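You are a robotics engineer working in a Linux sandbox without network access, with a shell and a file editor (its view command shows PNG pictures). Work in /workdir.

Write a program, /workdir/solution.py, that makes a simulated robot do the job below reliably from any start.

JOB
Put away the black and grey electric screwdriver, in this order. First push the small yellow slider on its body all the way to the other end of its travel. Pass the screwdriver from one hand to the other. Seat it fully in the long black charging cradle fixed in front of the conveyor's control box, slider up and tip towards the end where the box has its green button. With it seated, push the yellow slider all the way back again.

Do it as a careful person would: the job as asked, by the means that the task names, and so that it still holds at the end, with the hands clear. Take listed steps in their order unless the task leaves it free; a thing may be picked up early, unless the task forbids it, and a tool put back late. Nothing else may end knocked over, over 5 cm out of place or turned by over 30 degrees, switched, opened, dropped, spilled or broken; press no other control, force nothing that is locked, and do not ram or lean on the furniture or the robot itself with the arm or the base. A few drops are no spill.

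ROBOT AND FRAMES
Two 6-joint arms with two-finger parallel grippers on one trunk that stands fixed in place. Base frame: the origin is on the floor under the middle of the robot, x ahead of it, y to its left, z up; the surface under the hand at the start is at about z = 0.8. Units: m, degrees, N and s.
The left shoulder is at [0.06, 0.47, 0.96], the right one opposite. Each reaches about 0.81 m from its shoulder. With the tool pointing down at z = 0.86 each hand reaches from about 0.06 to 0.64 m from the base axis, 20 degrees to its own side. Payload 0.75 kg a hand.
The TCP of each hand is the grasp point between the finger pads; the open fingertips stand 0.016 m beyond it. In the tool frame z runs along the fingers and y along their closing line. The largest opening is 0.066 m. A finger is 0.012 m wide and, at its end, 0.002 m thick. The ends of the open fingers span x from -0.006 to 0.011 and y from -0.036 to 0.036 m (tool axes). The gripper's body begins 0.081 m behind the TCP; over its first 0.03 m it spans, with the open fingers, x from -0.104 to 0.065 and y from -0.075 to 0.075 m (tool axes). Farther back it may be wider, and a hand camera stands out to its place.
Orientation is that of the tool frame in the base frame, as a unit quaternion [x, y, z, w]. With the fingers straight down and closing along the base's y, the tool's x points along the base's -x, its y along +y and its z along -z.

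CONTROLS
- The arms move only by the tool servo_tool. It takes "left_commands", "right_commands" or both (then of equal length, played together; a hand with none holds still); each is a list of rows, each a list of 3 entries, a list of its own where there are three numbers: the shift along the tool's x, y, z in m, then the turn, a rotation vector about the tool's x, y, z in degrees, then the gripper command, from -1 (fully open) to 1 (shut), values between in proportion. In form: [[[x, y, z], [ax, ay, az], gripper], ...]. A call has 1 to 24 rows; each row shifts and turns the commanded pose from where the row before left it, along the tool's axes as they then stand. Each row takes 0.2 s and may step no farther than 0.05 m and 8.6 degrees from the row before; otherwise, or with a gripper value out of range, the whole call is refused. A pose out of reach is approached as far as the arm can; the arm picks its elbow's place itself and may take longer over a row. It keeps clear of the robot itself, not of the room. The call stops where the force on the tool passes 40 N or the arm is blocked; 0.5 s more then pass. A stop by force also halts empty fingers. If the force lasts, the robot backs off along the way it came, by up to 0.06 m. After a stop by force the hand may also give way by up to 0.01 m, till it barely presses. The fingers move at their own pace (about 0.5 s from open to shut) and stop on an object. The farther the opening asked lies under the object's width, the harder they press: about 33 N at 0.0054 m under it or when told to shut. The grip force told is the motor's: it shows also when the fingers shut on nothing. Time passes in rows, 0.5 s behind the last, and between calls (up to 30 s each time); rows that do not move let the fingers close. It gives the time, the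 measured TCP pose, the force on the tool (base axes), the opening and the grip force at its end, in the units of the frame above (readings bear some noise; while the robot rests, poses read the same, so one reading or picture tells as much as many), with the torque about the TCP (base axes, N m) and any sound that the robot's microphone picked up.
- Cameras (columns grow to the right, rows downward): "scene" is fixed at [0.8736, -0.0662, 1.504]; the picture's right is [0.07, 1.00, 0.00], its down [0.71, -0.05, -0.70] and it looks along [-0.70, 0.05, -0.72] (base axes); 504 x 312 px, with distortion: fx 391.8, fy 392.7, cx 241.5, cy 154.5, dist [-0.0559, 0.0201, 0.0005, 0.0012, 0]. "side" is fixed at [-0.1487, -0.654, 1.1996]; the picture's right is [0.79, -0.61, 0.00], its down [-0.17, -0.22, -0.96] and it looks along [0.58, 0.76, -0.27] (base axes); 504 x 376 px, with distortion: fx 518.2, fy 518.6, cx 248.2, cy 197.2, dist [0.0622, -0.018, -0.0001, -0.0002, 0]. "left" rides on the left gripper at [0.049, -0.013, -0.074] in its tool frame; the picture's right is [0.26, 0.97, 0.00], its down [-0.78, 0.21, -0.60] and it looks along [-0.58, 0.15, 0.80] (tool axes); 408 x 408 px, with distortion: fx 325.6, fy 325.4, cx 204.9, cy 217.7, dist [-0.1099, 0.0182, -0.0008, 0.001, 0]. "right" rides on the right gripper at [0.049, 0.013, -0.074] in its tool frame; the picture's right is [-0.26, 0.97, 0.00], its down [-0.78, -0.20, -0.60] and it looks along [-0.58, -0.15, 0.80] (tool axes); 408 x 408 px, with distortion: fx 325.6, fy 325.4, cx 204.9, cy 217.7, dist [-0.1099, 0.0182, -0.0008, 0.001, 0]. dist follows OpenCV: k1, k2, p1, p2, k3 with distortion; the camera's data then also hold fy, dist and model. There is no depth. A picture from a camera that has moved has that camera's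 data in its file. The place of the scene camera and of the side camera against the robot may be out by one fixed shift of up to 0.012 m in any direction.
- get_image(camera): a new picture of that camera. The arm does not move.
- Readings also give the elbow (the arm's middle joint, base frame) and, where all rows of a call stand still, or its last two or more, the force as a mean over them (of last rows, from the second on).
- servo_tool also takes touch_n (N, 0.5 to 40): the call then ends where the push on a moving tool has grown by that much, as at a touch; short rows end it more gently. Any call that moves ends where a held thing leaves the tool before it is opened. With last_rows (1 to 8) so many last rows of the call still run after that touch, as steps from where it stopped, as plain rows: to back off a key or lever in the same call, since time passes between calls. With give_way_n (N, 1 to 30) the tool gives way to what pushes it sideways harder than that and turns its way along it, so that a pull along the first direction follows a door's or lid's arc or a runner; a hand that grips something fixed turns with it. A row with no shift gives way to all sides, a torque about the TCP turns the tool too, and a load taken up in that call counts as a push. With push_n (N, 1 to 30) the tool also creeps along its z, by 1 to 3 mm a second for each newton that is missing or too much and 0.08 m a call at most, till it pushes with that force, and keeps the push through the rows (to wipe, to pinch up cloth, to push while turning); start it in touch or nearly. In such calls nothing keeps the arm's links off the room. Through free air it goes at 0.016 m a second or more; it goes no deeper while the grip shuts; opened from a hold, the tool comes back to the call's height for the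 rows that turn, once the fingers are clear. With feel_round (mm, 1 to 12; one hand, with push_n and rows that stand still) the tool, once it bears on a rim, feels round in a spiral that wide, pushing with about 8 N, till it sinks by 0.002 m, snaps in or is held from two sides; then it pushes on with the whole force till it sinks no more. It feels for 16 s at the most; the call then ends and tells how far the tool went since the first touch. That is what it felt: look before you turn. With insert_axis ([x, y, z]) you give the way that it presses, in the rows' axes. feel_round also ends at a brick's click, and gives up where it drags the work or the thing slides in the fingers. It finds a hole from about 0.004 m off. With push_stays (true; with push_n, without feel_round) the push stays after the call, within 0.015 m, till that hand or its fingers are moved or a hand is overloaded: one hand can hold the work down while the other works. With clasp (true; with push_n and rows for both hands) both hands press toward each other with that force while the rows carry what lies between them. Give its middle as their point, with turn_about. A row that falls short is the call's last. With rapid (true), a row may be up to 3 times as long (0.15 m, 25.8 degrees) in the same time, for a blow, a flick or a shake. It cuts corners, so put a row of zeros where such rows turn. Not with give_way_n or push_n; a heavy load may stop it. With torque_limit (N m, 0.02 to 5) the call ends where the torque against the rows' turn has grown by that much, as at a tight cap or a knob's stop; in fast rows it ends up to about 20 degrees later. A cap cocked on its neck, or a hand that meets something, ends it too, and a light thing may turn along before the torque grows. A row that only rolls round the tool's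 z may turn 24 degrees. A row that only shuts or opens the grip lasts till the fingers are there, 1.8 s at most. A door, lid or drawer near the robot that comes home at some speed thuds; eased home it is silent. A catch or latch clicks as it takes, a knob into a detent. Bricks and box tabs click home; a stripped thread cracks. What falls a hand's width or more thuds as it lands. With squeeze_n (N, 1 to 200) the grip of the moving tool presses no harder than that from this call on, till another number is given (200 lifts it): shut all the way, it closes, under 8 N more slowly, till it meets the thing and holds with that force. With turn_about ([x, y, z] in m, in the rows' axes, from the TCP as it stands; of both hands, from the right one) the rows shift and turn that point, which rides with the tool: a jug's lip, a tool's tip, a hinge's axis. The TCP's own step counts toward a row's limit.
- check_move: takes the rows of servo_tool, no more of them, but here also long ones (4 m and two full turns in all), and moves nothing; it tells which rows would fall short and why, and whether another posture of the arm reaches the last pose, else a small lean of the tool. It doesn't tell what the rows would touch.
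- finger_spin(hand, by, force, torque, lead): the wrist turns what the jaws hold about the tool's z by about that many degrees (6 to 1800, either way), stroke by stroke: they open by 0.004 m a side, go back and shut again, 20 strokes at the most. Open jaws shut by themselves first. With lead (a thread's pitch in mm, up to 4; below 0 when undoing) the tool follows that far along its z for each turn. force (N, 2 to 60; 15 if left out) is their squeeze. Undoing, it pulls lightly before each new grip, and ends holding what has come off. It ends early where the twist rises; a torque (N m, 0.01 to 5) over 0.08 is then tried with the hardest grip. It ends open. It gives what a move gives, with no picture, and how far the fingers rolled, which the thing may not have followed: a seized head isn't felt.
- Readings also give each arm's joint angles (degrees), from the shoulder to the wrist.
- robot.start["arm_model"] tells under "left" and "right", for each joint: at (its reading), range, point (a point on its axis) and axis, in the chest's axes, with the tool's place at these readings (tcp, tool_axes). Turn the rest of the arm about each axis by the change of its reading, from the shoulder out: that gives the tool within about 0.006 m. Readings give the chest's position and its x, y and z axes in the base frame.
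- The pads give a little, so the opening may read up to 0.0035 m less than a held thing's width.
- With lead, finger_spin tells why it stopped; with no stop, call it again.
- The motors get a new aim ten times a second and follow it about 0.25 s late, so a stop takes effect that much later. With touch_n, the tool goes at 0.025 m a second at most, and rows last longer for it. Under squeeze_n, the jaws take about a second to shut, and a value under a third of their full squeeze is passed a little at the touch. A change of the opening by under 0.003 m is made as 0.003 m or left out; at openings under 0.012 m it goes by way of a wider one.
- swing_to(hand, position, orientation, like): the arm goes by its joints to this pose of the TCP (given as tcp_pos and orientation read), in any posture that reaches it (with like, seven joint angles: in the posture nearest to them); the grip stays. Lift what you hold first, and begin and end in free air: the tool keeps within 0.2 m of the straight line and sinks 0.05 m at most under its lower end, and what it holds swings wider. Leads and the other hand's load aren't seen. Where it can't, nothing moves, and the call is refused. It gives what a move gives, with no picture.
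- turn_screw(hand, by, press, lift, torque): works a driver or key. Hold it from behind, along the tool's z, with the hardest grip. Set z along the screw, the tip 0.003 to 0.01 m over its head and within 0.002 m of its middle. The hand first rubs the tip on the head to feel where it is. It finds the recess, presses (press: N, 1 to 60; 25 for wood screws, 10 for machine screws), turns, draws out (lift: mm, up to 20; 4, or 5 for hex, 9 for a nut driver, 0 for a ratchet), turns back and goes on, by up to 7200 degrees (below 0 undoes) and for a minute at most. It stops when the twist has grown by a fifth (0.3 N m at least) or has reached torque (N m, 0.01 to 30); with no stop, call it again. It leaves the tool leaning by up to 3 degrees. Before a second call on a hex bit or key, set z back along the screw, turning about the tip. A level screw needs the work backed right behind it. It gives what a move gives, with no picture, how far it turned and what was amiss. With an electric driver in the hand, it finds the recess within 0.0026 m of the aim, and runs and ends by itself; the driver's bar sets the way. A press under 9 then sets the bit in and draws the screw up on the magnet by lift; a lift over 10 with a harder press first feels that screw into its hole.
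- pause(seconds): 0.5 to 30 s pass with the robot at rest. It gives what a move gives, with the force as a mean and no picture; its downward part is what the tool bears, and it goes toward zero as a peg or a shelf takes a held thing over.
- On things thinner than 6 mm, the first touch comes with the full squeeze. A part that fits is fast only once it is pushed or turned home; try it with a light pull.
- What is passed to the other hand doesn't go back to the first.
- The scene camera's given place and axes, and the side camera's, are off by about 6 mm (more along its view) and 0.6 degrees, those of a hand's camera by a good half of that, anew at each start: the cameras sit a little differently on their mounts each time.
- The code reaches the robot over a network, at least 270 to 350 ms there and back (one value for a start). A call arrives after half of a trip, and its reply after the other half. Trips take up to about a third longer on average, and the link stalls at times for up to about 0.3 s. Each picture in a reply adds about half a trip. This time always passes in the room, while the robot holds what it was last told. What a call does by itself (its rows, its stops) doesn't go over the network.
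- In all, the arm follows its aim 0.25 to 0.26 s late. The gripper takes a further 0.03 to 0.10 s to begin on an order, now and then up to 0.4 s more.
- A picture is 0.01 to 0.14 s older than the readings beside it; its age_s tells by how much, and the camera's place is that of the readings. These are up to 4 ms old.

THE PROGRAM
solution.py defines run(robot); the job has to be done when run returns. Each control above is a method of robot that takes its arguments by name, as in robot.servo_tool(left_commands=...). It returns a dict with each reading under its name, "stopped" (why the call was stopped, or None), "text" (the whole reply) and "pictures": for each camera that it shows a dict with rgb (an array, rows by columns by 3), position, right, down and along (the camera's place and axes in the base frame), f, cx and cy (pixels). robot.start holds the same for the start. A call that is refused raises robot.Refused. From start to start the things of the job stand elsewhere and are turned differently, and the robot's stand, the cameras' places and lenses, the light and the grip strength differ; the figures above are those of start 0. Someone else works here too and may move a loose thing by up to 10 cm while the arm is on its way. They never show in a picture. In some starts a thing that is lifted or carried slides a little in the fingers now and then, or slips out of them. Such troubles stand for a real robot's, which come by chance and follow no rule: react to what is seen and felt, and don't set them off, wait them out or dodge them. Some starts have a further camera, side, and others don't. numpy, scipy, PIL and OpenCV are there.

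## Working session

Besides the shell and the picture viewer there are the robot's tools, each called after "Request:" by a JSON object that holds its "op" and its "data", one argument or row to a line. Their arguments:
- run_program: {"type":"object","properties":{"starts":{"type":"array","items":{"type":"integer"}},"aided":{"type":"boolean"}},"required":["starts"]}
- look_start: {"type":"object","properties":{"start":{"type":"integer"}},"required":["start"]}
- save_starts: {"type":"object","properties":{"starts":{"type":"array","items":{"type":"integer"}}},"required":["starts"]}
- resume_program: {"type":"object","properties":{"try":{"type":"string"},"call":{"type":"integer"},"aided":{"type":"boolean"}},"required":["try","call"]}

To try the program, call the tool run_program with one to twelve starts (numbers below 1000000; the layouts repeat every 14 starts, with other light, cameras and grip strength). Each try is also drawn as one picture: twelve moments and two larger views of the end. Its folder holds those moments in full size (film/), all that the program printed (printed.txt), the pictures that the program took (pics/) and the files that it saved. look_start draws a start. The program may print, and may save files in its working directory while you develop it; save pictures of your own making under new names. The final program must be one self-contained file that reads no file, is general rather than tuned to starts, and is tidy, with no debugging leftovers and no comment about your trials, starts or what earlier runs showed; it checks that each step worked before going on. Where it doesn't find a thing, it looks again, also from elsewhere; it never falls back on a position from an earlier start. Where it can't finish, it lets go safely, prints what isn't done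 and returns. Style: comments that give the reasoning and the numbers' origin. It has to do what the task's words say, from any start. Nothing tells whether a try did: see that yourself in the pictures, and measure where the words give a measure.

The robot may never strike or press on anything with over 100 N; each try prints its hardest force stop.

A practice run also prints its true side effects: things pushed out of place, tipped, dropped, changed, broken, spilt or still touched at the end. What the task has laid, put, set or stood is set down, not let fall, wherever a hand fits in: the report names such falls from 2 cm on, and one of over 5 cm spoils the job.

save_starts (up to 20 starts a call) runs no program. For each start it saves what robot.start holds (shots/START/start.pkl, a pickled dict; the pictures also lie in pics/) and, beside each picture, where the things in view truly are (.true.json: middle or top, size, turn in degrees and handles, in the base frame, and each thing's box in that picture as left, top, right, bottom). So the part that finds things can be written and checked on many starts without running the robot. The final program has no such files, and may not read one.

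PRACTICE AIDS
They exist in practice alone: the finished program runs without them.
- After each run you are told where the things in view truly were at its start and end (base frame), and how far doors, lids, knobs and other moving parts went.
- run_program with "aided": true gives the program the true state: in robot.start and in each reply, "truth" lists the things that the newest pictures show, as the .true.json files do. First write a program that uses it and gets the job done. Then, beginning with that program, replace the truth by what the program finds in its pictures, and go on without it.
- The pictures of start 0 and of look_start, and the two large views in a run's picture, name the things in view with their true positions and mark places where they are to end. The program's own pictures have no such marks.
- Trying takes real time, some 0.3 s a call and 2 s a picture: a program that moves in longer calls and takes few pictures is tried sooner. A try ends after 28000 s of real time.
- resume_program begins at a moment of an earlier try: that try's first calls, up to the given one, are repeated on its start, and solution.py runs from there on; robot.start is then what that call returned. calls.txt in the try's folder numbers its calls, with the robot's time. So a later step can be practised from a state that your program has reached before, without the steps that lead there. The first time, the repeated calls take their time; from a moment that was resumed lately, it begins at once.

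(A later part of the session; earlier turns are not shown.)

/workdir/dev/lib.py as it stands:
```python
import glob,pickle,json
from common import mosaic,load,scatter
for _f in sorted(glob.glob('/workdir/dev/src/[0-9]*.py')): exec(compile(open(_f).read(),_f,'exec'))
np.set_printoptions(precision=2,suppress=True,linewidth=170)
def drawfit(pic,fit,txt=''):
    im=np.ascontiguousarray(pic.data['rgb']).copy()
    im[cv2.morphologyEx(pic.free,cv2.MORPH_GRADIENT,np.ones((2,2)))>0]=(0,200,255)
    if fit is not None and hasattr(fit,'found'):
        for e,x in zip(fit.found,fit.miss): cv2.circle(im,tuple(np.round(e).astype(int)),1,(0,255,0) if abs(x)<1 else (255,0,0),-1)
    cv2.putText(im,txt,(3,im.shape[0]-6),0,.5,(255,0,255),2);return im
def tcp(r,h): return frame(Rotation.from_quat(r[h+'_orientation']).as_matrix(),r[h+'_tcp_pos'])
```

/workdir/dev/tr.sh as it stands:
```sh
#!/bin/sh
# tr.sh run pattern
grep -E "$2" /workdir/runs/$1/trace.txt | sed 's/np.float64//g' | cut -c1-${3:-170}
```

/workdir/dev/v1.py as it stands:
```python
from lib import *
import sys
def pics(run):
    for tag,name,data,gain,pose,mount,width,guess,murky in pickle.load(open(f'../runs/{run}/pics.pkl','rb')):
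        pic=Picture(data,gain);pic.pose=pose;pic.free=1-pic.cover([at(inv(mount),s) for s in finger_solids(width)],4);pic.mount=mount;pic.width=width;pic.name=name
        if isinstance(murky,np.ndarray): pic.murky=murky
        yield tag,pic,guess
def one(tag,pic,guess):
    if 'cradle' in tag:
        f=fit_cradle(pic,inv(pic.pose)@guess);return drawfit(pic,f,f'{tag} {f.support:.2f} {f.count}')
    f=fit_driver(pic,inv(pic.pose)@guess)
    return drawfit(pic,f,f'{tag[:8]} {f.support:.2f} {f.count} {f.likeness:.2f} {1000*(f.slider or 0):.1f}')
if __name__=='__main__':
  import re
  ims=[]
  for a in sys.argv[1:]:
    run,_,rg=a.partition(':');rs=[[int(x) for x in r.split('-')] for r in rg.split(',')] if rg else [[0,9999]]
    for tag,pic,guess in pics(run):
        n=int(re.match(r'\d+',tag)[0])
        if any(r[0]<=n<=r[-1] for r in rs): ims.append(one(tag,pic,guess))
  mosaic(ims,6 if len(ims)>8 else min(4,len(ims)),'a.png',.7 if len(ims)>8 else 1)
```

Request:
{"op": "run_program", "data": {
  "starts": [2,5,6,10,11,12,13],
  "aided": true
}}

```text
start 2: the program ran to its end; ended at 174 s after 98 calls; force stops 0; side effects: none; picture: runs/010_start2/film.png
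truly, at the start (base frame, m): screwdriver direction slider middle [0.351, 0.341, 0.841], slid to 0.0 (shut 0.0, open 0.009); electric screwdriver middle [0.362, 0.305, 0.819], turned -73.0 degrees; charging cradle top [0.517, -0.1, 0.812], turned -90.0 degrees; screwdriver chuck middle [0.334, 0.4, 0.819], slid to -0.0 (shut 0.0, open 0.003); screwdriver bit middle [0.327, 0.425, 0.819], turned to -0.0 degrees (shut 0.0, open 360.0); green start button middle [0.588, -0.098, 0.866], slid to -0.0 (shut 0.0, open 0.004); red stop button middle [0.588, -0.145, 0.866], slid to -0.0 (shut 0.0, open 0.004); belt direction switch middle [0.588, -0.197, 0.87], turned to 45.0 degrees (shut -45.0, open 45.0); steel screw dish middle [0.605, 0.184, 0.809], turned -90.0 degrees; belt speed dial middle [0.588, -0.252, 0.87], turned to 0.0 degrees (shut -135.0, open 135.0)
truly, at the end (base frame, m): screwdriver direction slider middle [0.518, -0.064, 0.853], slid to 0.0001 (shut 0.0, open 0.009); electric screwdriver middle [0.518, -0.101, 0.831], turned -90.0 degrees; charging cradle top [0.517, -0.1, 0.812], turned -90.0 degrees; belt speed dial middle [0.588, -0.252, 0.87], turned to 0.0 degrees (shut -135.0, open 135.0); emergency stop button middle [0.615, -0.313, 0.884], slid to 0.0 (shut 0.0, open 0.006); contact block slider middle [0.536, -0.56, 0.845], slid to 0.045 (shut 0.0, open 0.045); lid middle [0.628, -0.46, 0.943], turned -90.0 degrees; belt direction switch middle [0.588, -0.197, 0.87], turned to 45.0 degrees (shut -45.0, open 45.0); detergent bottle middle [0.628, -0.46, 0.874], turned -90.0 degrees; red stop button middle [0.588, -0.145, 0.866], slid to -0.0 (shut 0.0, open 0.004); main switch middle [0.642, -0.24, 0.87], turned to 90.0 degrees (shut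 0.0, open 90.0); black test lead middle [0.539, -0.644, 0.866]; steel screw dish middle [0.605, 0.184, 0.809], turned -90.0 degrees; green start button middle [0.588, -0.098, 0.866], slid to -0.0 (shut 0.0, open 0.004); yellow code scanner middle [0.535, 0.66, 0.813], turned -90.0 degrees; screwdriver bit middle [0.519, 0.023, 0.831], turned to 0.0 degrees (shut 0.0, open 360.0)
truly, parts that move: screwdriver direction slider slides from 0 (shut) to 9 (open) mm: 0 at the start, 0 to 9 on the way, 0.1 at the end; screwdriver chuck slides from 0 (shut) to 3 (open) mm: -0 at the start, -0 to -0 on the way, -0 at the end; screwdriver bit turns from 0 (shut) to 360 (open) degrees: -0 at the start, -0 to -0 on the way, 0 at the end; green start button slides from 0 (shut) to 4 (open) mm: -0 at the start, -0 to -0 on the way, -0 at the end; red stop button slides from 0 (shut) to 4 (open) mm: -0 at the start, -0 to -0 on the way, -0 at the end; belt direction switch turns from -45 (shut) to 45 (open) degrees: 45 at the start, 45 to 45 on the way, 45 at the end; belt speed dial turns from -135 (shut) to 135 (open) degrees: 0 at the start, 0 to 0 on the way, 0 at the end; main switch turns from 0 (shut) to 90 (open) degrees: 90 at the start, 90 to 90 on the way, 90 at the end
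Done.

start 5: the program ran to its end; ended at 640 s after 369 calls; force stops 0; side effects: none; picture: runs/010_start5/film.png
truly, at the start (base frame, m): screwdriver direction slider middle [0.306, -0.078, 0.841], slid to 0.0 (shut 0.0, open 0.009); electric screwdriver middle [0.317, -0.114, 0.819], turned -72.0 degrees; charging cradle top [0.567, -0.15, 0.812], turned -90.0 degrees; screwdriver bit middle [0.279, 0.005, 0.819], turned to -0.0 degrees (shut 0.0, open 360.0); screwdriver chuck middle [0.287, -0.019, 0.819], slid to -0.0 (shut 0.0, open 0.003); pan head screw middle [0.54, 0.005, 0.807], turned 9.0 degrees; steel screw dish middle [0.542, -0.015, 0.809], turned -90.0 degrees; pan head screw middle [0.553, -0.007, 0.807], turned -68.0 degrees; pan head screw middle [0.552, -0.019, 0.807], turned 142.0 degrees; belt direction switch middle [0.638, -0.247, 0.87], turned to 45.0 degrees (shut -45.0, open 45.0); belt speed dial middle [0.638, -0.302, 0.87], turned to 0.0 degrees (shut -135.0, open 135.0); red stop button middle [0.638, -0.195, 0.866], slid to -0.0 (shut 0.0, open 0.004); green start button middle [0.638, -0.148, 0.866], slid to -0.0 (shut 0.0, open 0.004); emergency stop button middle [0.665, -0.363, 0.884], slid to 0.0 (shut 0.0, open 0.006); main switch middle [0.692, -0.29, 0.87], turned to 90.0 degrees (shut 0.0, open 90.0)
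truly, at the end (base frame, m): screwdriver direction slider middle [0.568, -0.116, 0.853], slid to 0.0 (shut 0.0, open 0.009); electric screwdriver middle [0.568, -0.153, 0.831], turned -90.0 degrees; charging cradle top [0.567, -0.15, 0.812], turned -90.0 degrees; belt speed dial middle [0.638, -0.302, 0.87], turned to 0.0 degrees (shut -135.0, open 135.0); belt direction switch middle [0.638, -0.247, 0.87], turned to 45.0 degrees (shut -45.0, open 45.0); emergency stop button middle [0.665, -0.363, 0.884], slid to 0.0 (shut 0.0, open 0.006); red stop button middle [0.638, -0.195, 0.866], slid to -0.0 (shut 0.0, open 0.004); contact block slider middle [0.586, -0.61, 0.845], slid to 0.045 (shut 0.0, open 0.045); lid middle [0.678, -0.51, 0.943], turned -90.0 degrees; main switch middle [0.692, -0.29, 0.87], turned to 90.0 degrees (shut 0.0, open 90.0); green start button middle [0.638, -0.148, 0.866], slid to -0.0 (shut 0.0, open 0.004); detergent bottle middle [0.678, -0.51, 0.874], turned -90.0 degrees; yellow code scanner middle [0.585, 0.61, 0.813], turned -90.0 degrees; scan button middle [0.585, 0.622, 0.826], slid to -0.0 (shut 0.0, open 0.002); screwdriver chuck middle [0.568, -0.054, 0.831], slid to -0.0 (shut 0.0, open 0.003)
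truly, parts that move: screwdriver direction slider slides from 0 (shut) to 9 (open) mm: 0 at the start, 0 to 9 on the way, 0 at the end; screwdriver bit turns from 0 (shut) to 360 (open) degrees: -0 at the start, -0 to -0 on the way, 0 at the end; screwdriver chuck slides from 0 (shut) to 3 (open) mm: -0 at the start, -0 to -0 on the way, -0 at the end; belt direction switch turns from -45 (shut) to 45 (open) degrees: 45 at the start, 45 to 45 on the way, 45 at the end; belt speed dial turns from -135 (shut) to 135 (open) degrees: 0 at the start, 0 to 0 on the way, 0 at the end; red stop button slides from 0 (shut) to 4 (open) mm: -0 at the start, -0 to -0 on the way, -0 at the end; green start button slides from 0 (shut) to 4 (open) mm: -0 at the start, -0 to -0 on the way, -0 at the end; emergency stop button slides from 0 (shut) to 6 (open) mm: 0 at the start, 0 to 0 on the way, 0 at the end
Starting over from where things are: the screwdriver does not lie in its seat
Starting over from where things are: the screwdriver does not lie in its seat
Starting over from where things are: the screwdriver does not lie in its seat
Starting over from where things are: the screwdriver does not lie in its seat
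Starting over from where things are: the screwdriver does not lie in its seat
Starting over from where things are: the screwdriver does not lie in its seat
Starting over from where things are: the screwdriver does not lie in its seat
Starting over from where things are: the screwdriver does not lie in its seat
Starting over from where things are: the screwdriver does not lie in its seat
Starting over from where things are: the screwdriver is no longer where it was
Not done: seat it in the cradle; push the slider back

start 6: the program ran to its end; ended at 171 s after 93 calls; force stops 0; side effects: none; picture: runs/010_start6/film.png
truly, at the start (base frame, m): screwdriver direction slider middle [0.369, -0.006, 0.841], slid to 0.0 (shut 0.0, open 0.009); electric screwdriver middle [0.359, -0.042, 0.819], turned -106.0 degrees; charging cradle top [0.567, -0.05, 0.812], turned -90.0 degrees; screwdriver chuck middle [0.387, 0.053, 0.819], slid to -0.0 (shut 0.0, open 0.003); screwdriver bit middle [0.394, 0.078, 0.819], turned to 0.0 degrees (shut 0.0, open 360.0); belt direction switch middle [0.638, -0.147, 0.87], turned to 45.0 degrees (shut -45.0, open 45.0); belt speed dial middle [0.638, -0.202, 0.87], turned to 0.0 degrees (shut -135.0, open 135.0); red stop button middle [0.638, -0.095, 0.866], slid to -0.0 (shut 0.0, open 0.004); green start button middle [0.638, -0.048, 0.866], slid to -0.0 (shut 0.0, open 0.004); emergency stop button middle [0.665, -0.263, 0.884], slid to 0.0 (shut 0.0, open 0.006); steel screw dish middle [0.584, 0.085, 0.809], turned -90.0 degrees; main switch middle [0.692, -0.19, 0.87], turned to 90.0 degrees (shut 0.0, open 90.0); lid middle [0.678, -0.41, 0.943], turned -90.0 degrees
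truly, at the end (base frame, m): screwdriver direction slider middle [0.568, -0.011, 0.853], slid to 0.0 (shut 0.0, open 0.009); electric screwdriver middle [0.567, -0.048, 0.831], turned -91.0 degrees; charging cradle top [0.567, -0.05, 0.812], turned -90.0 degrees; contact block slider middle [0.586, -0.51, 0.845], slid to 0.045 (shut 0.0, open 0.045); lid middle [0.678, -0.41, 0.943], turned -90.0 degrees; black test lead middle [0.589, -0.594, 0.866]; emergency stop button middle [0.665, -0.263, 0.884], slid to 0.0 (shut 0.0, open 0.006); belt speed dial middle [0.638, -0.202, 0.87], turned to 0.0 degrees (shut -135.0, open 135.0); detergent bottle middle [0.678, -0.41, 0.874], turned -90.0 degrees; test supply switch middle [0.53, -0.695, 0.884], turned to -45.0 degrees (shut -45.0, open 45.0); screwdriver bit middle [0.569, 0.077, 0.831], turned to 0.0 degrees (shut 0.0, open 360.0); belt direction switch middle [0.638, -0.147, 0.87], turned to 45.0 degrees (shut -45.0, open 45.0); cross screwdriver middle [0.43, -0.74, 0.815], turned -86.0 degrees; antistatic brush middle [0.35, -0.731, 0.805], turned -96.0 degrees; steel screw dish middle [0.584, 0.085, 0.809], turned -90.0 degrees; screwdriver chuck middle [0.569, 0.051, 0.831], slid to -0.0 (shut 0.0, open 0.003)
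truly, parts that move: screwdriver direction slider slides from 0 (shut) to 9 (open) mm: 0 at the start, 0 to 9 on the way, 0 at the end; screwdriver chuck slides from 0 (shut) to 3 (open) mm: -0 at the start, -0 to -0 on the way, -0 at the end; screwdriver bit turns from 0 (shut) to 360 (open) degrees: 0 at the start, 0 to 0 on the way, 0 at the end; belt direction switch turns from -45 (shut) to 45 (open) degrees: 45 at the start, 45 to 45 on the way, 45 at the end; belt speed dial turns from -135 (shut) to 135 (open) degrees: 0 at the start, 0 to 0 on the way, 0 at the end; red stop button slides from 0 (shut) to 4 (open) mm: -0 at the start, -0 to -0 on the way, -0 at the end; green start button slides from 0 (shut) to 4 (open) mm: -0 at the start, -0 to -0 on the way, -0 at the end; emergency stop button slides from 0 (shut) to 6 (open) mm: 0 at the start, 0 to 0 on the way, 0 at the end
Done.

start 10: the program ran to its end; ended at 165 s after 97 calls; force stops 0; side effects: none; picture: runs/010_start10/film.png
truly, at the start (base frame, m): screwdriver direction slider middle [0.334, -0.016, 0.841], slid to 0.0 (shut 0.0, open 0.009); electric screwdriver middle [0.339, -0.053, 0.819], turned -82.0 degrees; charging cradle top [0.517, -0.1, 0.812], turned -90.0 degrees; screwdriver bit middle [0.321, 0.07, 0.819], turned to -0.0 degrees (shut 0.0, open 360.0); screwdriver chuck middle [0.325, 0.045, 0.819], slid to -0.0 (shut 0.0, open 0.003); pan head screw middle [0.516, 0.055, 0.807], turned 9.0 degrees; steel screw dish middle [0.518, 0.035, 0.809], turned -90.0 degrees; belt direction switch middle [0.588, -0.197, 0.87], turned to 45.0 degrees (shut -45.0, open 45.0); red stop button middle [0.588, -0.145, 0.866], slid to -0.0 (shut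 0.0, open 0.004); green start button middle [0.588, -0.098, 0.866], slid to -0.0 (shut 0.0, open 0.004); belt speed dial middle [0.588, -0.252, 0.87], turned to 0.0 degrees (shut -135.0, open 135.0); emergency stop button middle [0.615, -0.313, 0.884], slid to 0.0 (shut 0.0, open 0.006); main switch middle [0.642, -0.24, 0.87], turned to 90.0 degrees (shut 0.0, open 90.0)
truly, at the end (base frame, m): screwdriver direction slider middle [0.518, -0.065, 0.853], slid to 0.0 (shut 0.0, open 0.009); electric screwdriver middle [0.518, -0.102, 0.831], turned -90.0 degrees; charging cradle top [0.517, -0.1, 0.812], turned -90.0 degrees; belt speed dial middle [0.588, -0.252, 0.87], turned to 0.0 degrees (shut -135.0, open 135.0); emergency stop button middle [0.615, -0.313, 0.884], slid to 0.0 (shut 0.0, open 0.006); lid middle [0.628, -0.46, 0.943], turned -90.0 degrees; contact block slider middle [0.536, -0.56, 0.845], slid to 0.045 (shut 0.0, open 0.045); belt direction switch middle [0.588, -0.197, 0.87], turned to 45.0 degrees (shut -45.0, open 45.0); detergent bottle middle [0.628, -0.46, 0.874], turned -90.0 degrees; red stop button middle [0.588, -0.145, 0.866], slid to -0.0 (shut 0.0, open 0.004); main switch middle [0.642, -0.24, 0.87], turned to 90.0 degrees (shut 0.0, open 90.0); black test lead middle [0.539, -0.644, 0.866]; green start button middle [0.588, -0.098, 0.866], slid to -0.0 (shut 0.0, open 0.004); yellow code scanner middle [0.535, 0.66, 0.813], turned -90.0 degrees; screwdriver bit middle [0.519, 0.022, 0.831], turned to 0.0 degrees (shut 0.0, open 360.0); steel screw dish middle [0.518, 0.035, 0.809], turned -90.0 degrees
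truly, parts that move: screwdriver direction slider slides from 0 (shut) to 9 (open) mm: 0 at the start, 0 to 9 on the way, 0 at the end; screwdriver bit turns from 0 (shut) to 360 (open) degrees: -0 at the start, -0 to -0 on the way, 0 at the end; screwdriver chuck slides from 0 (shut) to 3 (open) mm: -0 at the start, -0 to -0 on the way, -0 at the end; belt direction switch turns from -45 (shut) to 45 (open) degrees: 45 at the start, 45 to 45 on the way, 45 at the end; red stop button slides from 0 (shut) to 4 (open) mm: -0 at the start, -0 to -0 on the way, -0 at the end; green start button slides from 0 (shut) to 4 (open) mm: -0 at the start, -0 to -0 on the way, -0 at the end; belt speed dial turns from -135 (shut) to 135 (open) degrees: 0 at the start, 0 to 0 on the way, 0 at the end; emergency stop button slides from 0 (shut) to 6 (open) mm: 0 at the start, 0 to 0 on the way, 0 at the end
Done.

start 11: the program ran to its end; ended at 172 s after 95 calls; force stops 0; side effects: none; picture: runs/010_start11/film.png
truly, at the start (base frame, m): screwdriver direction slider middle [0.339, 0.331, 0.841], slid to 0.0 (shut 0.0, open 0.009); electric screwdriver middle [0.376, 0.331, 0.819], turned 0.0 degrees; charging cradle top [0.567, -0.1, 0.812], turned -90.0 degrees; green start button middle [0.638, -0.098, 0.866], slid to -0.0 (shut 0.0, open 0.004); red stop button middle [0.638, -0.145, 0.866], slid to -0.0 (shut 0.0, open 0.004); yellow code scanner middle [0.585, 0.66, 0.813], turned -90.0 degrees; pan head screw middle [0.644, 0.212, 0.807], turned -62.0 degrees; pan head screw middle [0.653, 0.225, 0.807], turned 9.0 degrees; pan head screw middle [0.641, 0.2, 0.807], turned 137.0 degrees; pan head screw middle [0.655, 0.211, 0.807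], turned 155.0 degrees; steel screw dish middle [0.655, 0.204, 0.809], turned -90.0 degrees; pan head screw middle [0.652, 0.198, 0.807], turned 19.0 degrees; belt direction switch middle [0.638, -0.197, 0.87], turned to 45.0 degrees (shut -45.0, open 45.0); pan head screw middle [0.665, 0.2, 0.807], turned 142.0 degrees; pan head screw middle [0.67, 0.19, 0.807], turned 168.0 degrees
truly, at the end (base frame, m): screwdriver direction slider middle [0.568, -0.062, 0.853], slid to 0.0 (shut 0.0, open 0.009); electric screwdriver middle [0.568, -0.099, 0.831], turned -90.0 degrees; charging cradle top [0.567, -0.1, 0.812], turned -90.0 degrees; belt speed dial middle [0.638, -0.252, 0.87], turned to 0.0 degrees (shut -135.0, open 135.0); contact block slider middle [0.586, -0.56, 0.845], slid to 0.045 (shut 0.0, open 0.045); emergency stop button middle [0.665, -0.313, 0.884], slid to 0.0 (shut 0.0, open 0.006); lid middle [0.678, -0.46, 0.943], turned -90.0 degrees; belt direction switch middle [0.638, -0.197, 0.87], turned to 45.0 degrees (shut -45.0, open 45.0); detergent bottle middle [0.678, -0.46, 0.874], turned -90.0 degrees; red stop button middle [0.638, -0.145, 0.866], slid to -0.0 (shut 0.0, open 0.004); pan head screw middle [0.644, 0.212, 0.807], turned -62.0 degrees; pan head screw middle [0.641, 0.2, 0.807], turned 137.0 degrees; black test lead middle [0.589, -0.644, 0.866]; pan head screw middle [0.653, 0.225, 0.807], turned 9.0 degrees; main switch middle [0.692, -0.24, 0.87], turned to 90.0 degrees (shut 0.0, open 90.0); pan head screw middle [0.655, 0.211, 0.807], turned 155.0 degrees
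truly, parts that move: screwdriver direction slider slides from 0 (shut) to 9 (open) mm: 0 at the start, 0 to 9 on the way, 0 at the end; green start button slides from 0 (shut) to 4 (open) mm: -0 at the start, -0 to -0 on the way, -0 at the end; red stop button slides from 0 (shut) to 4 (open) mm: -0 at the start, -0 to -0 on the way, -0 at the end; belt direction switch turns from -45 (shut) to 45 (open) degrees: 45 at the start, 45 to 45 on the way, 45 at the end; screwdriver chuck slides from 0 (shut) to 3 (open) mm: -0 at the start, -0 to -0 on the way, -0 at the end; belt speed dial turns from -135 (shut) to 135 (open) degrees: 0 at the start, 0 to 0 on the way, 0 at the end; main switch turns from 0 (shut) to 90 (open) degrees: 90 at the start, 90 to 90 on the way, 90 at the end; contact block slider slides from 0 (shut) to 45 (open) mm: 45 at the start, 45 to 45 on the way, 45 at the end
Done.

start 12: the program ran to its end; ended at 168 s after 99 calls; force stops 0; side effects: none; picture: runs/010_start12/film.png
truly, at the start (base frame, m): screwdriver direction slider middle [0.375, 0.064, 0.841], slid to 0.0 (shut 0.0, open 0.009); electric screwdriver middle [0.368, 0.028, 0.819], turned -102.0 degrees; charging cradle top [0.517, -0.05, 0.812], turned -90.0 degrees; screwdriver bit middle [0.394, 0.15, 0.819], turned to 0.0 degrees (shut 0.0, open 360.0); screwdriver chuck middle [0.389, 0.125, 0.819], slid to -0.0 (shut 0.0, open 0.003); belt direction switch middle [0.588, -0.147, 0.87], turned to 45.0 degrees (shut -45.0, open 45.0); red stop button middle [0.588, -0.095, 0.866], slid to -0.0 (shut 0.0, open 0.004); green start button middle [0.588, -0.048, 0.866], slid to -0.0 (shut 0.0, open 0.004); belt speed dial middle [0.588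, -0.202, 0.87], turned to 0.0 degrees (shut -135.0, open 135.0); pan head screw middle [0.494, 0.081, 0.807], turned 137.0 degrees; pan head screw middle [0.497, 0.093, 0.807], turned -62.0 degrees; pan head screw middle [0.508, 0.092, 0.807], turned 155.0 degrees; steel screw dish middle [0.508, 0.085, 0.809], turned -90.0 degrees; pan head screw middle [0.518, 0.081, 0.807], turned 142.0 degrees; pan head screw middle [0.529, 0.08, 0.807], turned 111.0 degrees; emergency stop button middle [0.615, -0.263, 0.884], slid to 0.0 (shut 0.0, open 0.006)
truly, at the end (base frame, m): screwdriver direction slider middle [0.518, -0.013, 0.853], slid to 0.0001 (shut 0.0, open 0.009); electric screwdriver middle [0.518, -0.05, 0.831], turned -90.0 degrees; charging cradle top [0.517, -0.05, 0.812], turned -90.0 degrees; contact block slider middle [0.536, -0.51, 0.845], slid to 0.045 (shut 0.0, open 0.045); lid middle [0.628, -0.41, 0.943], turned -90.0 degrees; emergency stop button middle [0.615, -0.263, 0.884], slid to 0.0 (shut 0.0, open 0.006); belt speed dial middle [0.588, -0.202, 0.87], turned to 0.0 degrees (shut -135.0, open 135.0); detergent bottle middle [0.628, -0.41, 0.874], turned -90.0 degrees; black test lead middle [0.539, -0.594, 0.866]; belt direction switch middle [0.588, -0.147, 0.87], turned to 45.0 degrees (shut -45.0, open 45.0); pan head screw middle [0.497, 0.093, 0.807], turned -62.0 degrees; pan head screw middle [0.508, 0.092, 0.807], turned 155.0 degrees; pan head screw middle [0.494, 0.081, 0.807], turned 137.0 degrees; test supply switch middle [0.48, -0.695, 0.884], turned to -45.0 degrees (shut -45.0, open 45.0); steel screw dish middle [0.508, 0.085, 0.809], turned -90.0 degrees; screwdriver bit middle [0.519, 0.075, 0.831], turned to 0.0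 degrees (shut 0.0, open 360.0)
truly, parts that move: screwdriver direction slider slides from 0 (shut) to 9 (open) mm: 0 at the start, 0 to 9 on the way, 0.1 at the end; screwdriver bit turns from 0 (shut) to 360 (open) degrees: 0 at the start, 0 to 0 on the way, 0 at the end; screwdriver chuck slides from 0 (shut) to 3 (open) mm: -0 at the start, -0 to -0 on the way, -0 at the end; belt direction switch turns from -45 (shut) to 45 (open) degrees: 45 at the start, 45 to 45 on the way, 45 at the end; red stop button slides from 0 (shut) to 4 (open) mm: -0 at the start, -0 to -0 on the way, -0 at the end; green start button slides from 0 (shut) to 4 (open) mm: -0 at the start, -0 to -0 on the way, -0 at the end; belt speed dial turns from -135 (shut) to 135 (open) degrees: 0 at the start, 0 to 0 on the way, 0 at the end; emergency stop button slides from 0 (shut) to 6 (open) mm: 0 at the start, 0 to 0 on the way, 0 at the end
Done.

start 13: the program ran to its end; ended at 170 s after 95 calls; force stops 0; side effects: none; picture: runs/010_start13/film.png
truly, at the start (base frame, m): screwdriver direction slider middle [0.416, 0.013, 0.841], slid to 0.0 (shut 0.0, open 0.009); electric screwdriver middle [0.43, -0.021, 0.819], turned -68.0 degrees; charging cradle top [0.567, -0.15, 0.812], turned -90.0 degrees; screwdriver bit middle [0.383, 0.094, 0.819], turned to 0.0 degrees (shut 0.0, open 360.0); screwdriver chuck middle [0.392, 0.07, 0.819], slid to -0.0 (shut 0.0, open 0.003); red stop button middle [0.638, -0.195, 0.866], slid to -0.0 (shut 0.0, open 0.004); belt direction switch middle [0.638, -0.247, 0.87], turned to 45.0 degrees (shut -45.0, open 45.0); green start button middle [0.638, -0.148, 0.866], slid to -0.0 (shut 0.0, open 0.004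); belt speed dial middle [0.638, -0.302, 0.87], turned to 0.0 degrees (shut -135.0, open 135.0); emergency stop button middle [0.665, -0.363, 0.884], slid to 0.0 (shut 0.0, open 0.006); main switch middle [0.692, -0.29, 0.87], turned to 90.0 degrees (shut 0.0, open 90.0); steel screw dish middle [0.655, -0.05, 0.809], turned -90.0 degrees
truly, at the end (base frame, m): screwdriver direction slider middle [0.568, -0.115, 0.853], slid to -0.0 (shut 0.0, open 0.009); electric screwdriver middle [0.568, -0.152, 0.831], turned -90.0 degrees; charging cradle top [0.567, -0.15, 0.812], turned -90.0 degrees; belt speed dial middle [0.638, -0.302, 0.87], turned to 0.0 degrees (shut -135.0, open 135.0); belt direction switch middle [0.638, -0.247, 0.87], turned to 45.0 degrees (shut -45.0, open 45.0); emergency stop button middle [0.665, -0.363, 0.884], slid to 0.0 (shut 0.0, open 0.006); red stop button middle [0.638, -0.195, 0.866], slid to -0.0 (shut 0.0, open 0.004); lid middle [0.678, -0.51, 0.943], turned -90.0 degrees; contact block slider middle [0.586, -0.61, 0.845], slid to 0.045 (shut 0.0, open 0.045); green start button middle [0.638, -0.148, 0.866], slid to -0.0 (shut 0.0, open 0.004); main switch middle [0.692, -0.29, 0.87], turned to 90.0 degrees (shut 0.0, open 90.0); yellow code scanner middle [0.585, 0.61, 0.813], turned -90.0 degrees; scan button middle [0.585, 0.622, 0.826], slid to -0.0 (shut 0.0, open 0.002); detergent bottle middle [0.678, -0.51, 0.874], turned -90.0 degrees; screwdriver chuck middle [0.569, -0.053, 0.831], slid to -0.0 (shut 0.0, open 0.003)
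truly, parts that move: screwdriver direction slider slides from 0 (shut) to 9 (open) mm: 0 at the start, 0 to 9 on the way, -0 at the end; screwdriver bit turns from 0 (shut) to 360 (open) degrees: 0 at the start, 0 to 0 on the way, -0 at the end; screwdriver chuck slides from 0 (shut) to 3 (open) mm: -0 at the start, -0 to -0 on the way, -0 at the end; red stop button slides from 0 (shut) to 4 (open) mm: -0 at the start, -0 to -0 on the way, -0 at the end; belt direction switch turns from -45 (shut) to 45 (open) degrees: 45 at the start, 45 to 45 on the way, 45 at the end; green start button slides from 0 (shut) to 4 (open) mm: -0 at the start, -0 to -0 on the way, -0 at the end; belt speed dial turns from -135 (shut) to 135 (open) degrees: 0 at the start, 0 to 0 on the way, 0 at the end; emergency stop button slides from 0 (shut) to 6 (open) mm: 0 at the start, 0 to 0 on the way, 0 at the end
Done.
```

```bash
cd /workdir/dev; grep -h -E "seat\?" ../runs/010_start{2,6,10,11,12,13}/trace.txt | cut -c1-150; ./tr.sh 010_start5 'cradle|seat\?|lowered|TROUBLE|FAIL|unsure' 170 | head -50;  grep -h slid ../runs/010*/trace.txt | awk '{$1="";print}' | head -40
```

```text
78 seat? [-0.41 -2.11 -3.98] (-0.4 -1.8 -2.7 h-0.4 s-2.1 r-0.3) | TRUE [0.518, -0.102, 0.831] y-90.0 t0 s0.009
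96 seat? [ 0.08 -2.27 -4.2 ] (0.1 -1.9 -3.3 h-0.5 s-1.3 r-0.0) | TRUE [0.518, -0.101, 0.831] y-90.0 t0 s0.0001
75 seat? [ 1.94 -1.5  -4.14] (2.0 -1.0 -3.5 h-0.7 s-0.9 r-0.0) | TRUE [0.567, -0.049, 0.831] y-91.0 t0 s0.009
92 seat? [ 3.44 -1.72 -3.95] (3.4 -1.1 -3.3 h-1.0 s-1.0 r-0.1) | TRUE [0.567, -0.048, 0.831] y-91.0 t0 s0.0
77 seat? [-2.   -2.08 -2.41] (-2.0 -1.9 -1.9 h-0.3 s-0.8 r-1.4) | TRUE [0.518, -0.103, 0.831] y-90.0 t1 s0.009
95 seat? [-1.56 -2.06 -2.71] (-1.5 -1.8 -1.9 h-0.3 s-1.3 r-0.5) | TRUE [0.518, -0.102, 0.831] y-90.0 t0 s0.0
76 seat? [-2.6  -2.09 -2.39] (-2.6 -1.9 -0.7 h-0.2 s-2.6 r-3.5) | TRUE [0.569, -0.103, 0.832] y-90.0 t2 s0.009
93 seat? [ 2.09 -1.92 -3.7 ] (2.1 -1.7 -2.4 h-0.3 s-2.0 r-0.8) | TRUE [0.568, -0.099, 0.831] y-90.0 t0 s0.0
79 seat? [ 0.63 -2.1  -3.67] (0.6 -2.1 -3.5 h-0.0 s-0.3 r-0.1) | TRUE [0.518, -0.051, 0.831] y-90.0 t0 s0.009
97 seat? [ 1.48 -2.09 -3.04] (1.5 -2.0 -2.9 h-0.1 s-0.3 r-0.1) | TRUE [0.518, -0.05, 0.831] y-90.0 t0 s0.0001
75 seat? [-1.56 -1.89 -2.25] (-1.6 -1.6 -1.6 h-0.4 s-1.0 r-3.0) | TRUE [0.569, -0.153, 0.832] y-90.0 t2 s0.009
93 seat? [-0.55 -1.96 -2.98] (-0.5 -1.7 -2.4 h-0.3 s-0.9 r-1.3) | TRUE [0.568, -0.152, 0.831] y-90.0 t0 s-0.0
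10 cradle 0.9333 70 (569.8 -148.7 813.3 h87.8 s-0.0 r-0.5)
12 cradle 0.9718 69 (568.7 -148.9 812.9 h87.9 s0.0 r-0.1)
69 lowered (1.3 -0.1 -0.4 h0.2 s0.2 r-0.3) | TRUE [0.568, -0.152, 0.832] y-90.0 t2 s0.009
74 unsure 0.7857 33 0.0278
74 see right FAIL 0.76 32 slider 0.0279 (570.3 -149.6 830.3 h88.0 s-0.9 r-0.1) tip [-19.14  17.78  42.25] | TRUE [0.568, -0.152, 0.831] y-90.0 t0 s0.009
74 TROUBLE the screwdriver does not lie in its seat | TRUE [0.568, -0.152, 0.831] y-90.0 t0 s0.009
99 lowered (0.2 -0.1 -1.2 h0.0 s-0.1 r-0.1) | TRUE [0.568, -0.153, 0.831] y-90.0 t0 s0.009
104 unsure 0.7619 32 0.028
104 see right FAIL 0.6 27 slider None (577.9 -144.2 805.0 h86.5 s2.2 r-0.0) tip [-23.8   25.93  69.41] | TRUE [0.568, -0.153, 0.831] y-90.0 t0 s0.009
104 TROUBLE the screwdriver does not lie in its seat | TRUE [0.568, -0.153, 0.831] y-90.0 t0 s0.009
130 lowered (1.5 0.2 -1.2 h0.2 s0.3 r-0.3) | TRUE [0.568, -0.152, 0.831] y-90.0 t0 s0.009
135 seat? [-0.75 -1.45 -1.78] (-0.7 -1.5 -1.1 h0.1 s-1.0 r0.1) | TRUE [0.568, -0.152, 0.831] y-90.0 t0 s0.009
152 unsure 0.775 31 None
152 see right FAIL 0.75 30 slider None (570.3 -147.3 829.7 h87.9 s-0.4 r0.0) tip [-21.4   18.37  41.39] | TRUE [0.568, -0.15, 0.831] y-90.0 t0 s0.0001
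152 TROUBLE the screwdriver does not lie in its seat | TRUE [0.568, -0.15, 0.831] y-90.0 t0 s0.0001
177 lowered (2.7 0.5 -1.1 h0.1 s0.0 r-0.2) | TRUE [0.568, -0.151, 0.831] y-90.0 t0 s0.0
182 unsure 0.85 34 None
182 TROUBLE the screwdriver does not lie in its seat | TRUE [0.568, -0.151, 0.831] y-90.0 t0 s0.0
195 unsure 0.8974 35 None
195 see right FAIL 0.9 35 slider None (570.1 -147.3 829.2 h88.0 s0.1 r0.0) tip [-19.35   1.91  25.01] | TRUE [0.568, -0.151, 0.831] y-90.0 t0 s0.0
222 lowered (2.2 0.1 -0.7 h0.1 s0.0 r0.1) | TRUE [0.568, -0.151, 0.831] y-90.0 t1 s0.0
227 unsure 0.8293 34 None
227 see right FAIL 0.83 34 slider None (570.1 -148.9 829.5 h87.9 s-0.3 r0.0) tip [-19.6   18.23  41.51] | TRUE [0.568, -0.151, 0.831] y-90.0 t0 s0.0
227 TROUBLE the screwdriver does not lie in its seat | TRUE [0.568, -0.151, 0.831] y-90.0 t0 s0.0
255 lowered (2.8 0.4 -0.6 h0.2 s0.2 r-0.3) | TRUE [0.568, -0.151, 0.832] y-90.0 t1 s0.0
260 TROUBLE the screwdriver does not lie in its seat | TRUE [0.568, -0.151, 0.831] y-90.0 t0 s0.0
285 lowered (1.8 0.2 -0.9 h0.0 s0.3 r0.0) | TRUE [0.568, -0.151, 0.831] y-90.0 t0 s0.0
290 unsure 0.775 31 None
290 see right FAIL 0.78 31 slider None (570.7 -148.5 829.2 h87.9 s-0.1 r0.0) tip [-20.67  17.78  42.57] | TRUE [0.568, -0.151, 0.831] y-90.0 t0 s0.0
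290 TROUBLE the screwdriver does not lie in its seat | TRUE [0.568, -0.151, 0.831] y-90.0 t0 s0.0
317 lowered (2.2 0.2 -0.9 h0.2 s0.4 r-0.2) | TRUE [0.568, -0.151, 0.831] y-90.0 t1 s0.0
322 TROUBLE the screwdriver does not lie in its seat | TRUE [0.568, -0.151, 0.831] y-90.0 t0 s0.0
347 lowered (0.2 0.1 -0.8 h0.0 s0.1 r0.0) | TRUE [0.568, -0.153, 0.831] y-90.0 t0 s0.0
352 unsure 0.7436 29 None
352 see right FAIL 0.74 29 slider None (570.3 -150.8 830.1 h87.9 s-0.9 r0.0) tip [-20.79  17.86  38.85] | TRUE [0.568, -0.153, 0.831] y-90.0 t0 s0.0
352 TROUBLE the screwdriver does not lie in its seat | TRUE [0.568, -0.153, 0.831] y-90.0 t0 s0.0
367 unsure 0.8974 35 None
367 see right FAIL 0.9 35 slider None (569.9 -149.6 829.0 h87.9 s-0.1 r0.0) tip [-19.45   3.83  21.62] | TRUE [0.568, -0.153, 0.831] y-90.0 t0 s0.0
367 TROUBLE the screwdriver is no longer where it was | TRUE [0.568, -0.153, 0.831] y-90.0 t0 s0.0
 see left OK 0.99 133 slider 0.0368 (338.6 -49.3 814.2 h97.7 s-0.5 r2.4) tip [ 46.77 21.51 132.04] | TRUE [0.339, -0.053, 0.819] y-82.0 t0 s0.0
 see left OK 0.97 173 slider 0.0369 (344.5 -48.4 815.9 h98.3 s0.1 r-0.1) tip [52.88 0.69 77.67] | TRUE [0.339, -0.053, 0.819] y-82.0 t0 s0.0
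 see left OK 0.97 173 slider 0.0369 (344.4 -48.3 815.8 h98.2 s-0.1 r-0.1) tip [50.44 0.7 80.1 ] | TRUE [0.339, -0.053, 0.819] y-82.0 t0 s0.0
 see left OK 0.83 138 slider 0.0365 (344.3 -49.1 816.8 h97.6 s-1.5 r-0.5) tip [48.83 -1.96 46.88] | TRUE [0.339, -0.053, 0.819] y-82.0 t0 s0.0
 see left OK 0.86 150 slider 0.0282 (343.5 -47.4 816.3 h98.5 s1.9 r0.4) tip [46.54 -0.67 48.01] | TRUE [0.339, -0.053, 0.819] y-82.0 t0 s0.009
 see left OK 0.99 127 slider 0.0269 (343.8 -47.5 819.4 h98.5 s0.8 r0.1) tip [ 8.16 -0.31 49.88] | TRUE [0.339, -0.053, 0.819] y-82.0 t0 s0.009
 see left OK 0.94 136 slider 0.0268 (344.1 -48.5 820.0 h98.6 s-0.3 r0.1) tip [10.95 -1.08 24.48] | TRUE [0.339, -0.053, 0.819] y-82.0 t0 s0.009
 see left OK 0.67 85 slider 0.0277 (344.1 -50.7 819.8 h98.7 s-0.2 r-0.0) tip [12.54 0.31 -9.5 ] | TRUE [0.339, -0.053, 0.819] y-82.0 t0 s0.009
 see left OK 0.68 86 slider 0.0272 (359.8 -0.2 845.1 h89.5 s0.0 r-2.6) tip [11.4 0.62 -8.95] | TRUE [0.355, -0.003, 0.844] y-91.0 t2 s0.009
 slid [ 1.08 0.13 -0.6 -2.53 -0.34 -0.23] 0.0372
 see right OK 0.95 139 slider None (355.9 -0.5 844.9 h89.3 s2.0 r-2.6) tip [-72.61 -10.87 35. ] | TRUE [0.355, -0.002, 0.845] y-91.0 t3 s0.009
 see right OK 0.9 164 slider None (354.4 0.3 846.2 h89.5 s1.9 r-2.6) tip [-66.85 -3.27 -9.3 ] | TRUE [0.355, -0.002, 0.846] y-91.0 t3 s0.009
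 see right OK 0.9 190 slider None (355.1 0.5 846.8 h89.3 s1.2 r-2.6) tip [-19.37 -3.98 -8.39] | TRUE [0.355, -0.002, 0.847] y-91.0 t3 s0.009
 see right OK 0.87 141 slider None (356.6 1.4 847.3 h89.4 s1.3 r-2.6) tip [-19.33 -1.98 -9.04] | TRUE [0.357, -0.001, 0.848] y-91.0 t3 s0.009
 see right OK 0.99 160 slider None (357.9 0.6 843.9 h89.4 s1.0 r-2.4) tip [-19.34 -2.01 -9.06] | TRUE [0.358, -0.002, 0.844] y-91.0 t3 s0.009
 slid [ 0.01 0. 0.02 0.13 -0. -0. ] 0.0372
 see right OK 0.98 159 slider None (436.4 -97.8 858.1 h89.9 s0.8 r0.9) tip [-19.32 -2.06 -9.15] | TRUE [0.437, -0.1, 0.859] y-90.0 t0 s0.009
 slid [-0.04 0.02 0.14 0.23 -0.12 0.01] 0.0372
 see right OK 0.69 40 slider 0.0276 (519.4 -101.2 828.4 h89.4 s-0.8 r-1.4) tip [-16.98 15.37 47.1 ] | TRUE [0.518, -0.103, 0.831] y-90.0 t1 s0.009
 see right OK 0.93 67 slider 0.0277 (519.3 -102.8 828.2 h88.8 s-2.8 r-1.0) tip [13.45 -0.84 80.58] | TRUE [0.518, -0.103, 0.831] y-90.0 t1 s0.009
 see right OK 0.9 71 slider 0.0277 (518.3 -102.6 829.5 h88.7 s-2.6 r-1.0) tip [12.64 -1.29 41.24] | TRUE [0.518, -0.103, 0.831] y-90.0 t1 s0.009
 see right OK 0.91 68 slider 0.0369 (518.7 -102.0 829.1 h88.6 s-2.8 r-0.3) tip [18.8 -0.49 50.49] | TRUE [0.518, -0.102, 0.831] y-90.0 t0 s0.0
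 see right OK 0.66 37 slider 0.0369 (519.4 -100.7 828.4 h89.4 s-1.3 r-0.5) tip [-17.76 16.94 44.68] | TRUE [0.518, -0.102, 0.831] y-90.0 t0 s0.0
 see left OK 0.98 136 slider 0.0368 (369.3 323.3 812.5 h-178.1 s1.2 r2.4) tip [ 27.06 -4.88 140.7 ] | TRUE [0.376, 0.331, 0.819] y0.0 t0 s0.0
 see left OK 0.86 142 slider 0.0372 (373.3 339.0 813.1 h-177.1 s1.5 r-1.5) tip [52.64 5.71 79.49] | TRUE [0.376, 0.331, 0.819] y0.0 t0 s0.0
 see left OK 0.88 142 slider 0.0371 (375.8 336.2 814.4 h-177.2 s-0.1 r0.0) tip [52.88 -0.19 78.48] | TRUE [0.376, 0.331, 0.819] y0.0 t0 s0.0
 see left OK 0.75 116 slider 0.037 (376.0 338.4 815.3 h-177.2 s0.6 r-0.2) tip [52.62 -0.34 38.57] | TRUE [0.376, 0.331, 0.819] y0.0 t0 s0.0
 see left OK 0.8 138 slider 0.0282 (377.5 337.5 816.5 h-177.0 s-0.4 r0.2) tip [47.89 -1.32 50.72] | TRUE [0.376, 0.331, 0.819] y0.0 t0 s0.0089
 see left OK 1.0 126 slider 0.0268 (376.4 339.1 816.5 h-176.5 s-0.6 r0.7) tip [ 8.89 2.83 51.56] | TRUE [0.376, 0.331, 0.819] y0.0 t0 s0.0089
 see left OK 0.99 136 slider 0.0267 (376.8 341.9 816.9 h-176.2 s-0.6 r-0.1) tip [12.99 0.83 24.11] | TRUE [0.376, 0.331, 0.819] y0.0 t0 s0.0089
 see left OK 0.67 83 slider 0.0268 (381.0 342.4 817.7 h-175.1 s-0.8 r-1.6) tip [ 17.15 0.74 -11.97] | TRUE [0.377, 0.329, 0.819] y1.0 t1 s0.009
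 see left OK 0.66 80 slider 0.0272 (360.0 2.6 846.0 h89.6 s0.9 r-0.0) tip [ 15.56 0.55 -12.4 ] | TRUE [0.354, 0.0, 0.842] y-92.0 t2 s0.009
 slid [ 1.45 0.17 0.26 0.18 -0.65 -0.06] 0.0367
 see right OK 0.95 139 slider None (358.7 -3.2 846.5 h87.5 s2.0 r0.0) tip [-68.58 -5.02 32.33] | TRUE [0.356, -0.001, 0.846] y-92.0 t2 s0.009
 see right OK 0.92 163 slider None (359.5 -3.8 848.9 h87.4 s1.6 r0.0) tip [-64.59 -2.57 -9.41] | TRUE [0.357, -0.002, 0.847] y-92.0 t2 s0.009
 see right OK 0.91 193 slider None (359.0 -2.8 850.1 h87.6 s1.6 r0.0) tip [-20.5 -3.51 -7.37] | TRUE [0.357, -0.002, 0.849] y-92.0 t2 s0.009
 see right OK 0.89 150 slider None (361.2 -2.3 851.8 h87.7 s1.8 r0.0) tip [-20.07 -1.85 -7.27] | TRUE [0.359, -0.001, 0.85] y-92.0 t3 s0.009
 see right OK 0.98 166 slider None (362.1 -2.8 852.8 h87.5 s1.9 r-0.1) tip [-20.07 -1.85 -7.25] | TRUE [0.36, -0.002, 0.851] y-92.0 t3 s0.009
 slid [ 0.01 -0.02 -0.04 0.08 0.07 -0.03] 0.0371
 see right OK 0.96 162 slider None (491.3 -103.5 859.4 h89.7 s0.2 r0.0) tip [-20.06 -1.84 -7.44] | TRUE [0.489, -0.102, 0.858] y-90.0 t2 s0.009
```

```bash
cd /workdir/dev && python v1.py 010_start5:74,152,195,182 010_start10:77 010_start11:76 010_start13:75 010_start2:96
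```

```text
(no output)
```

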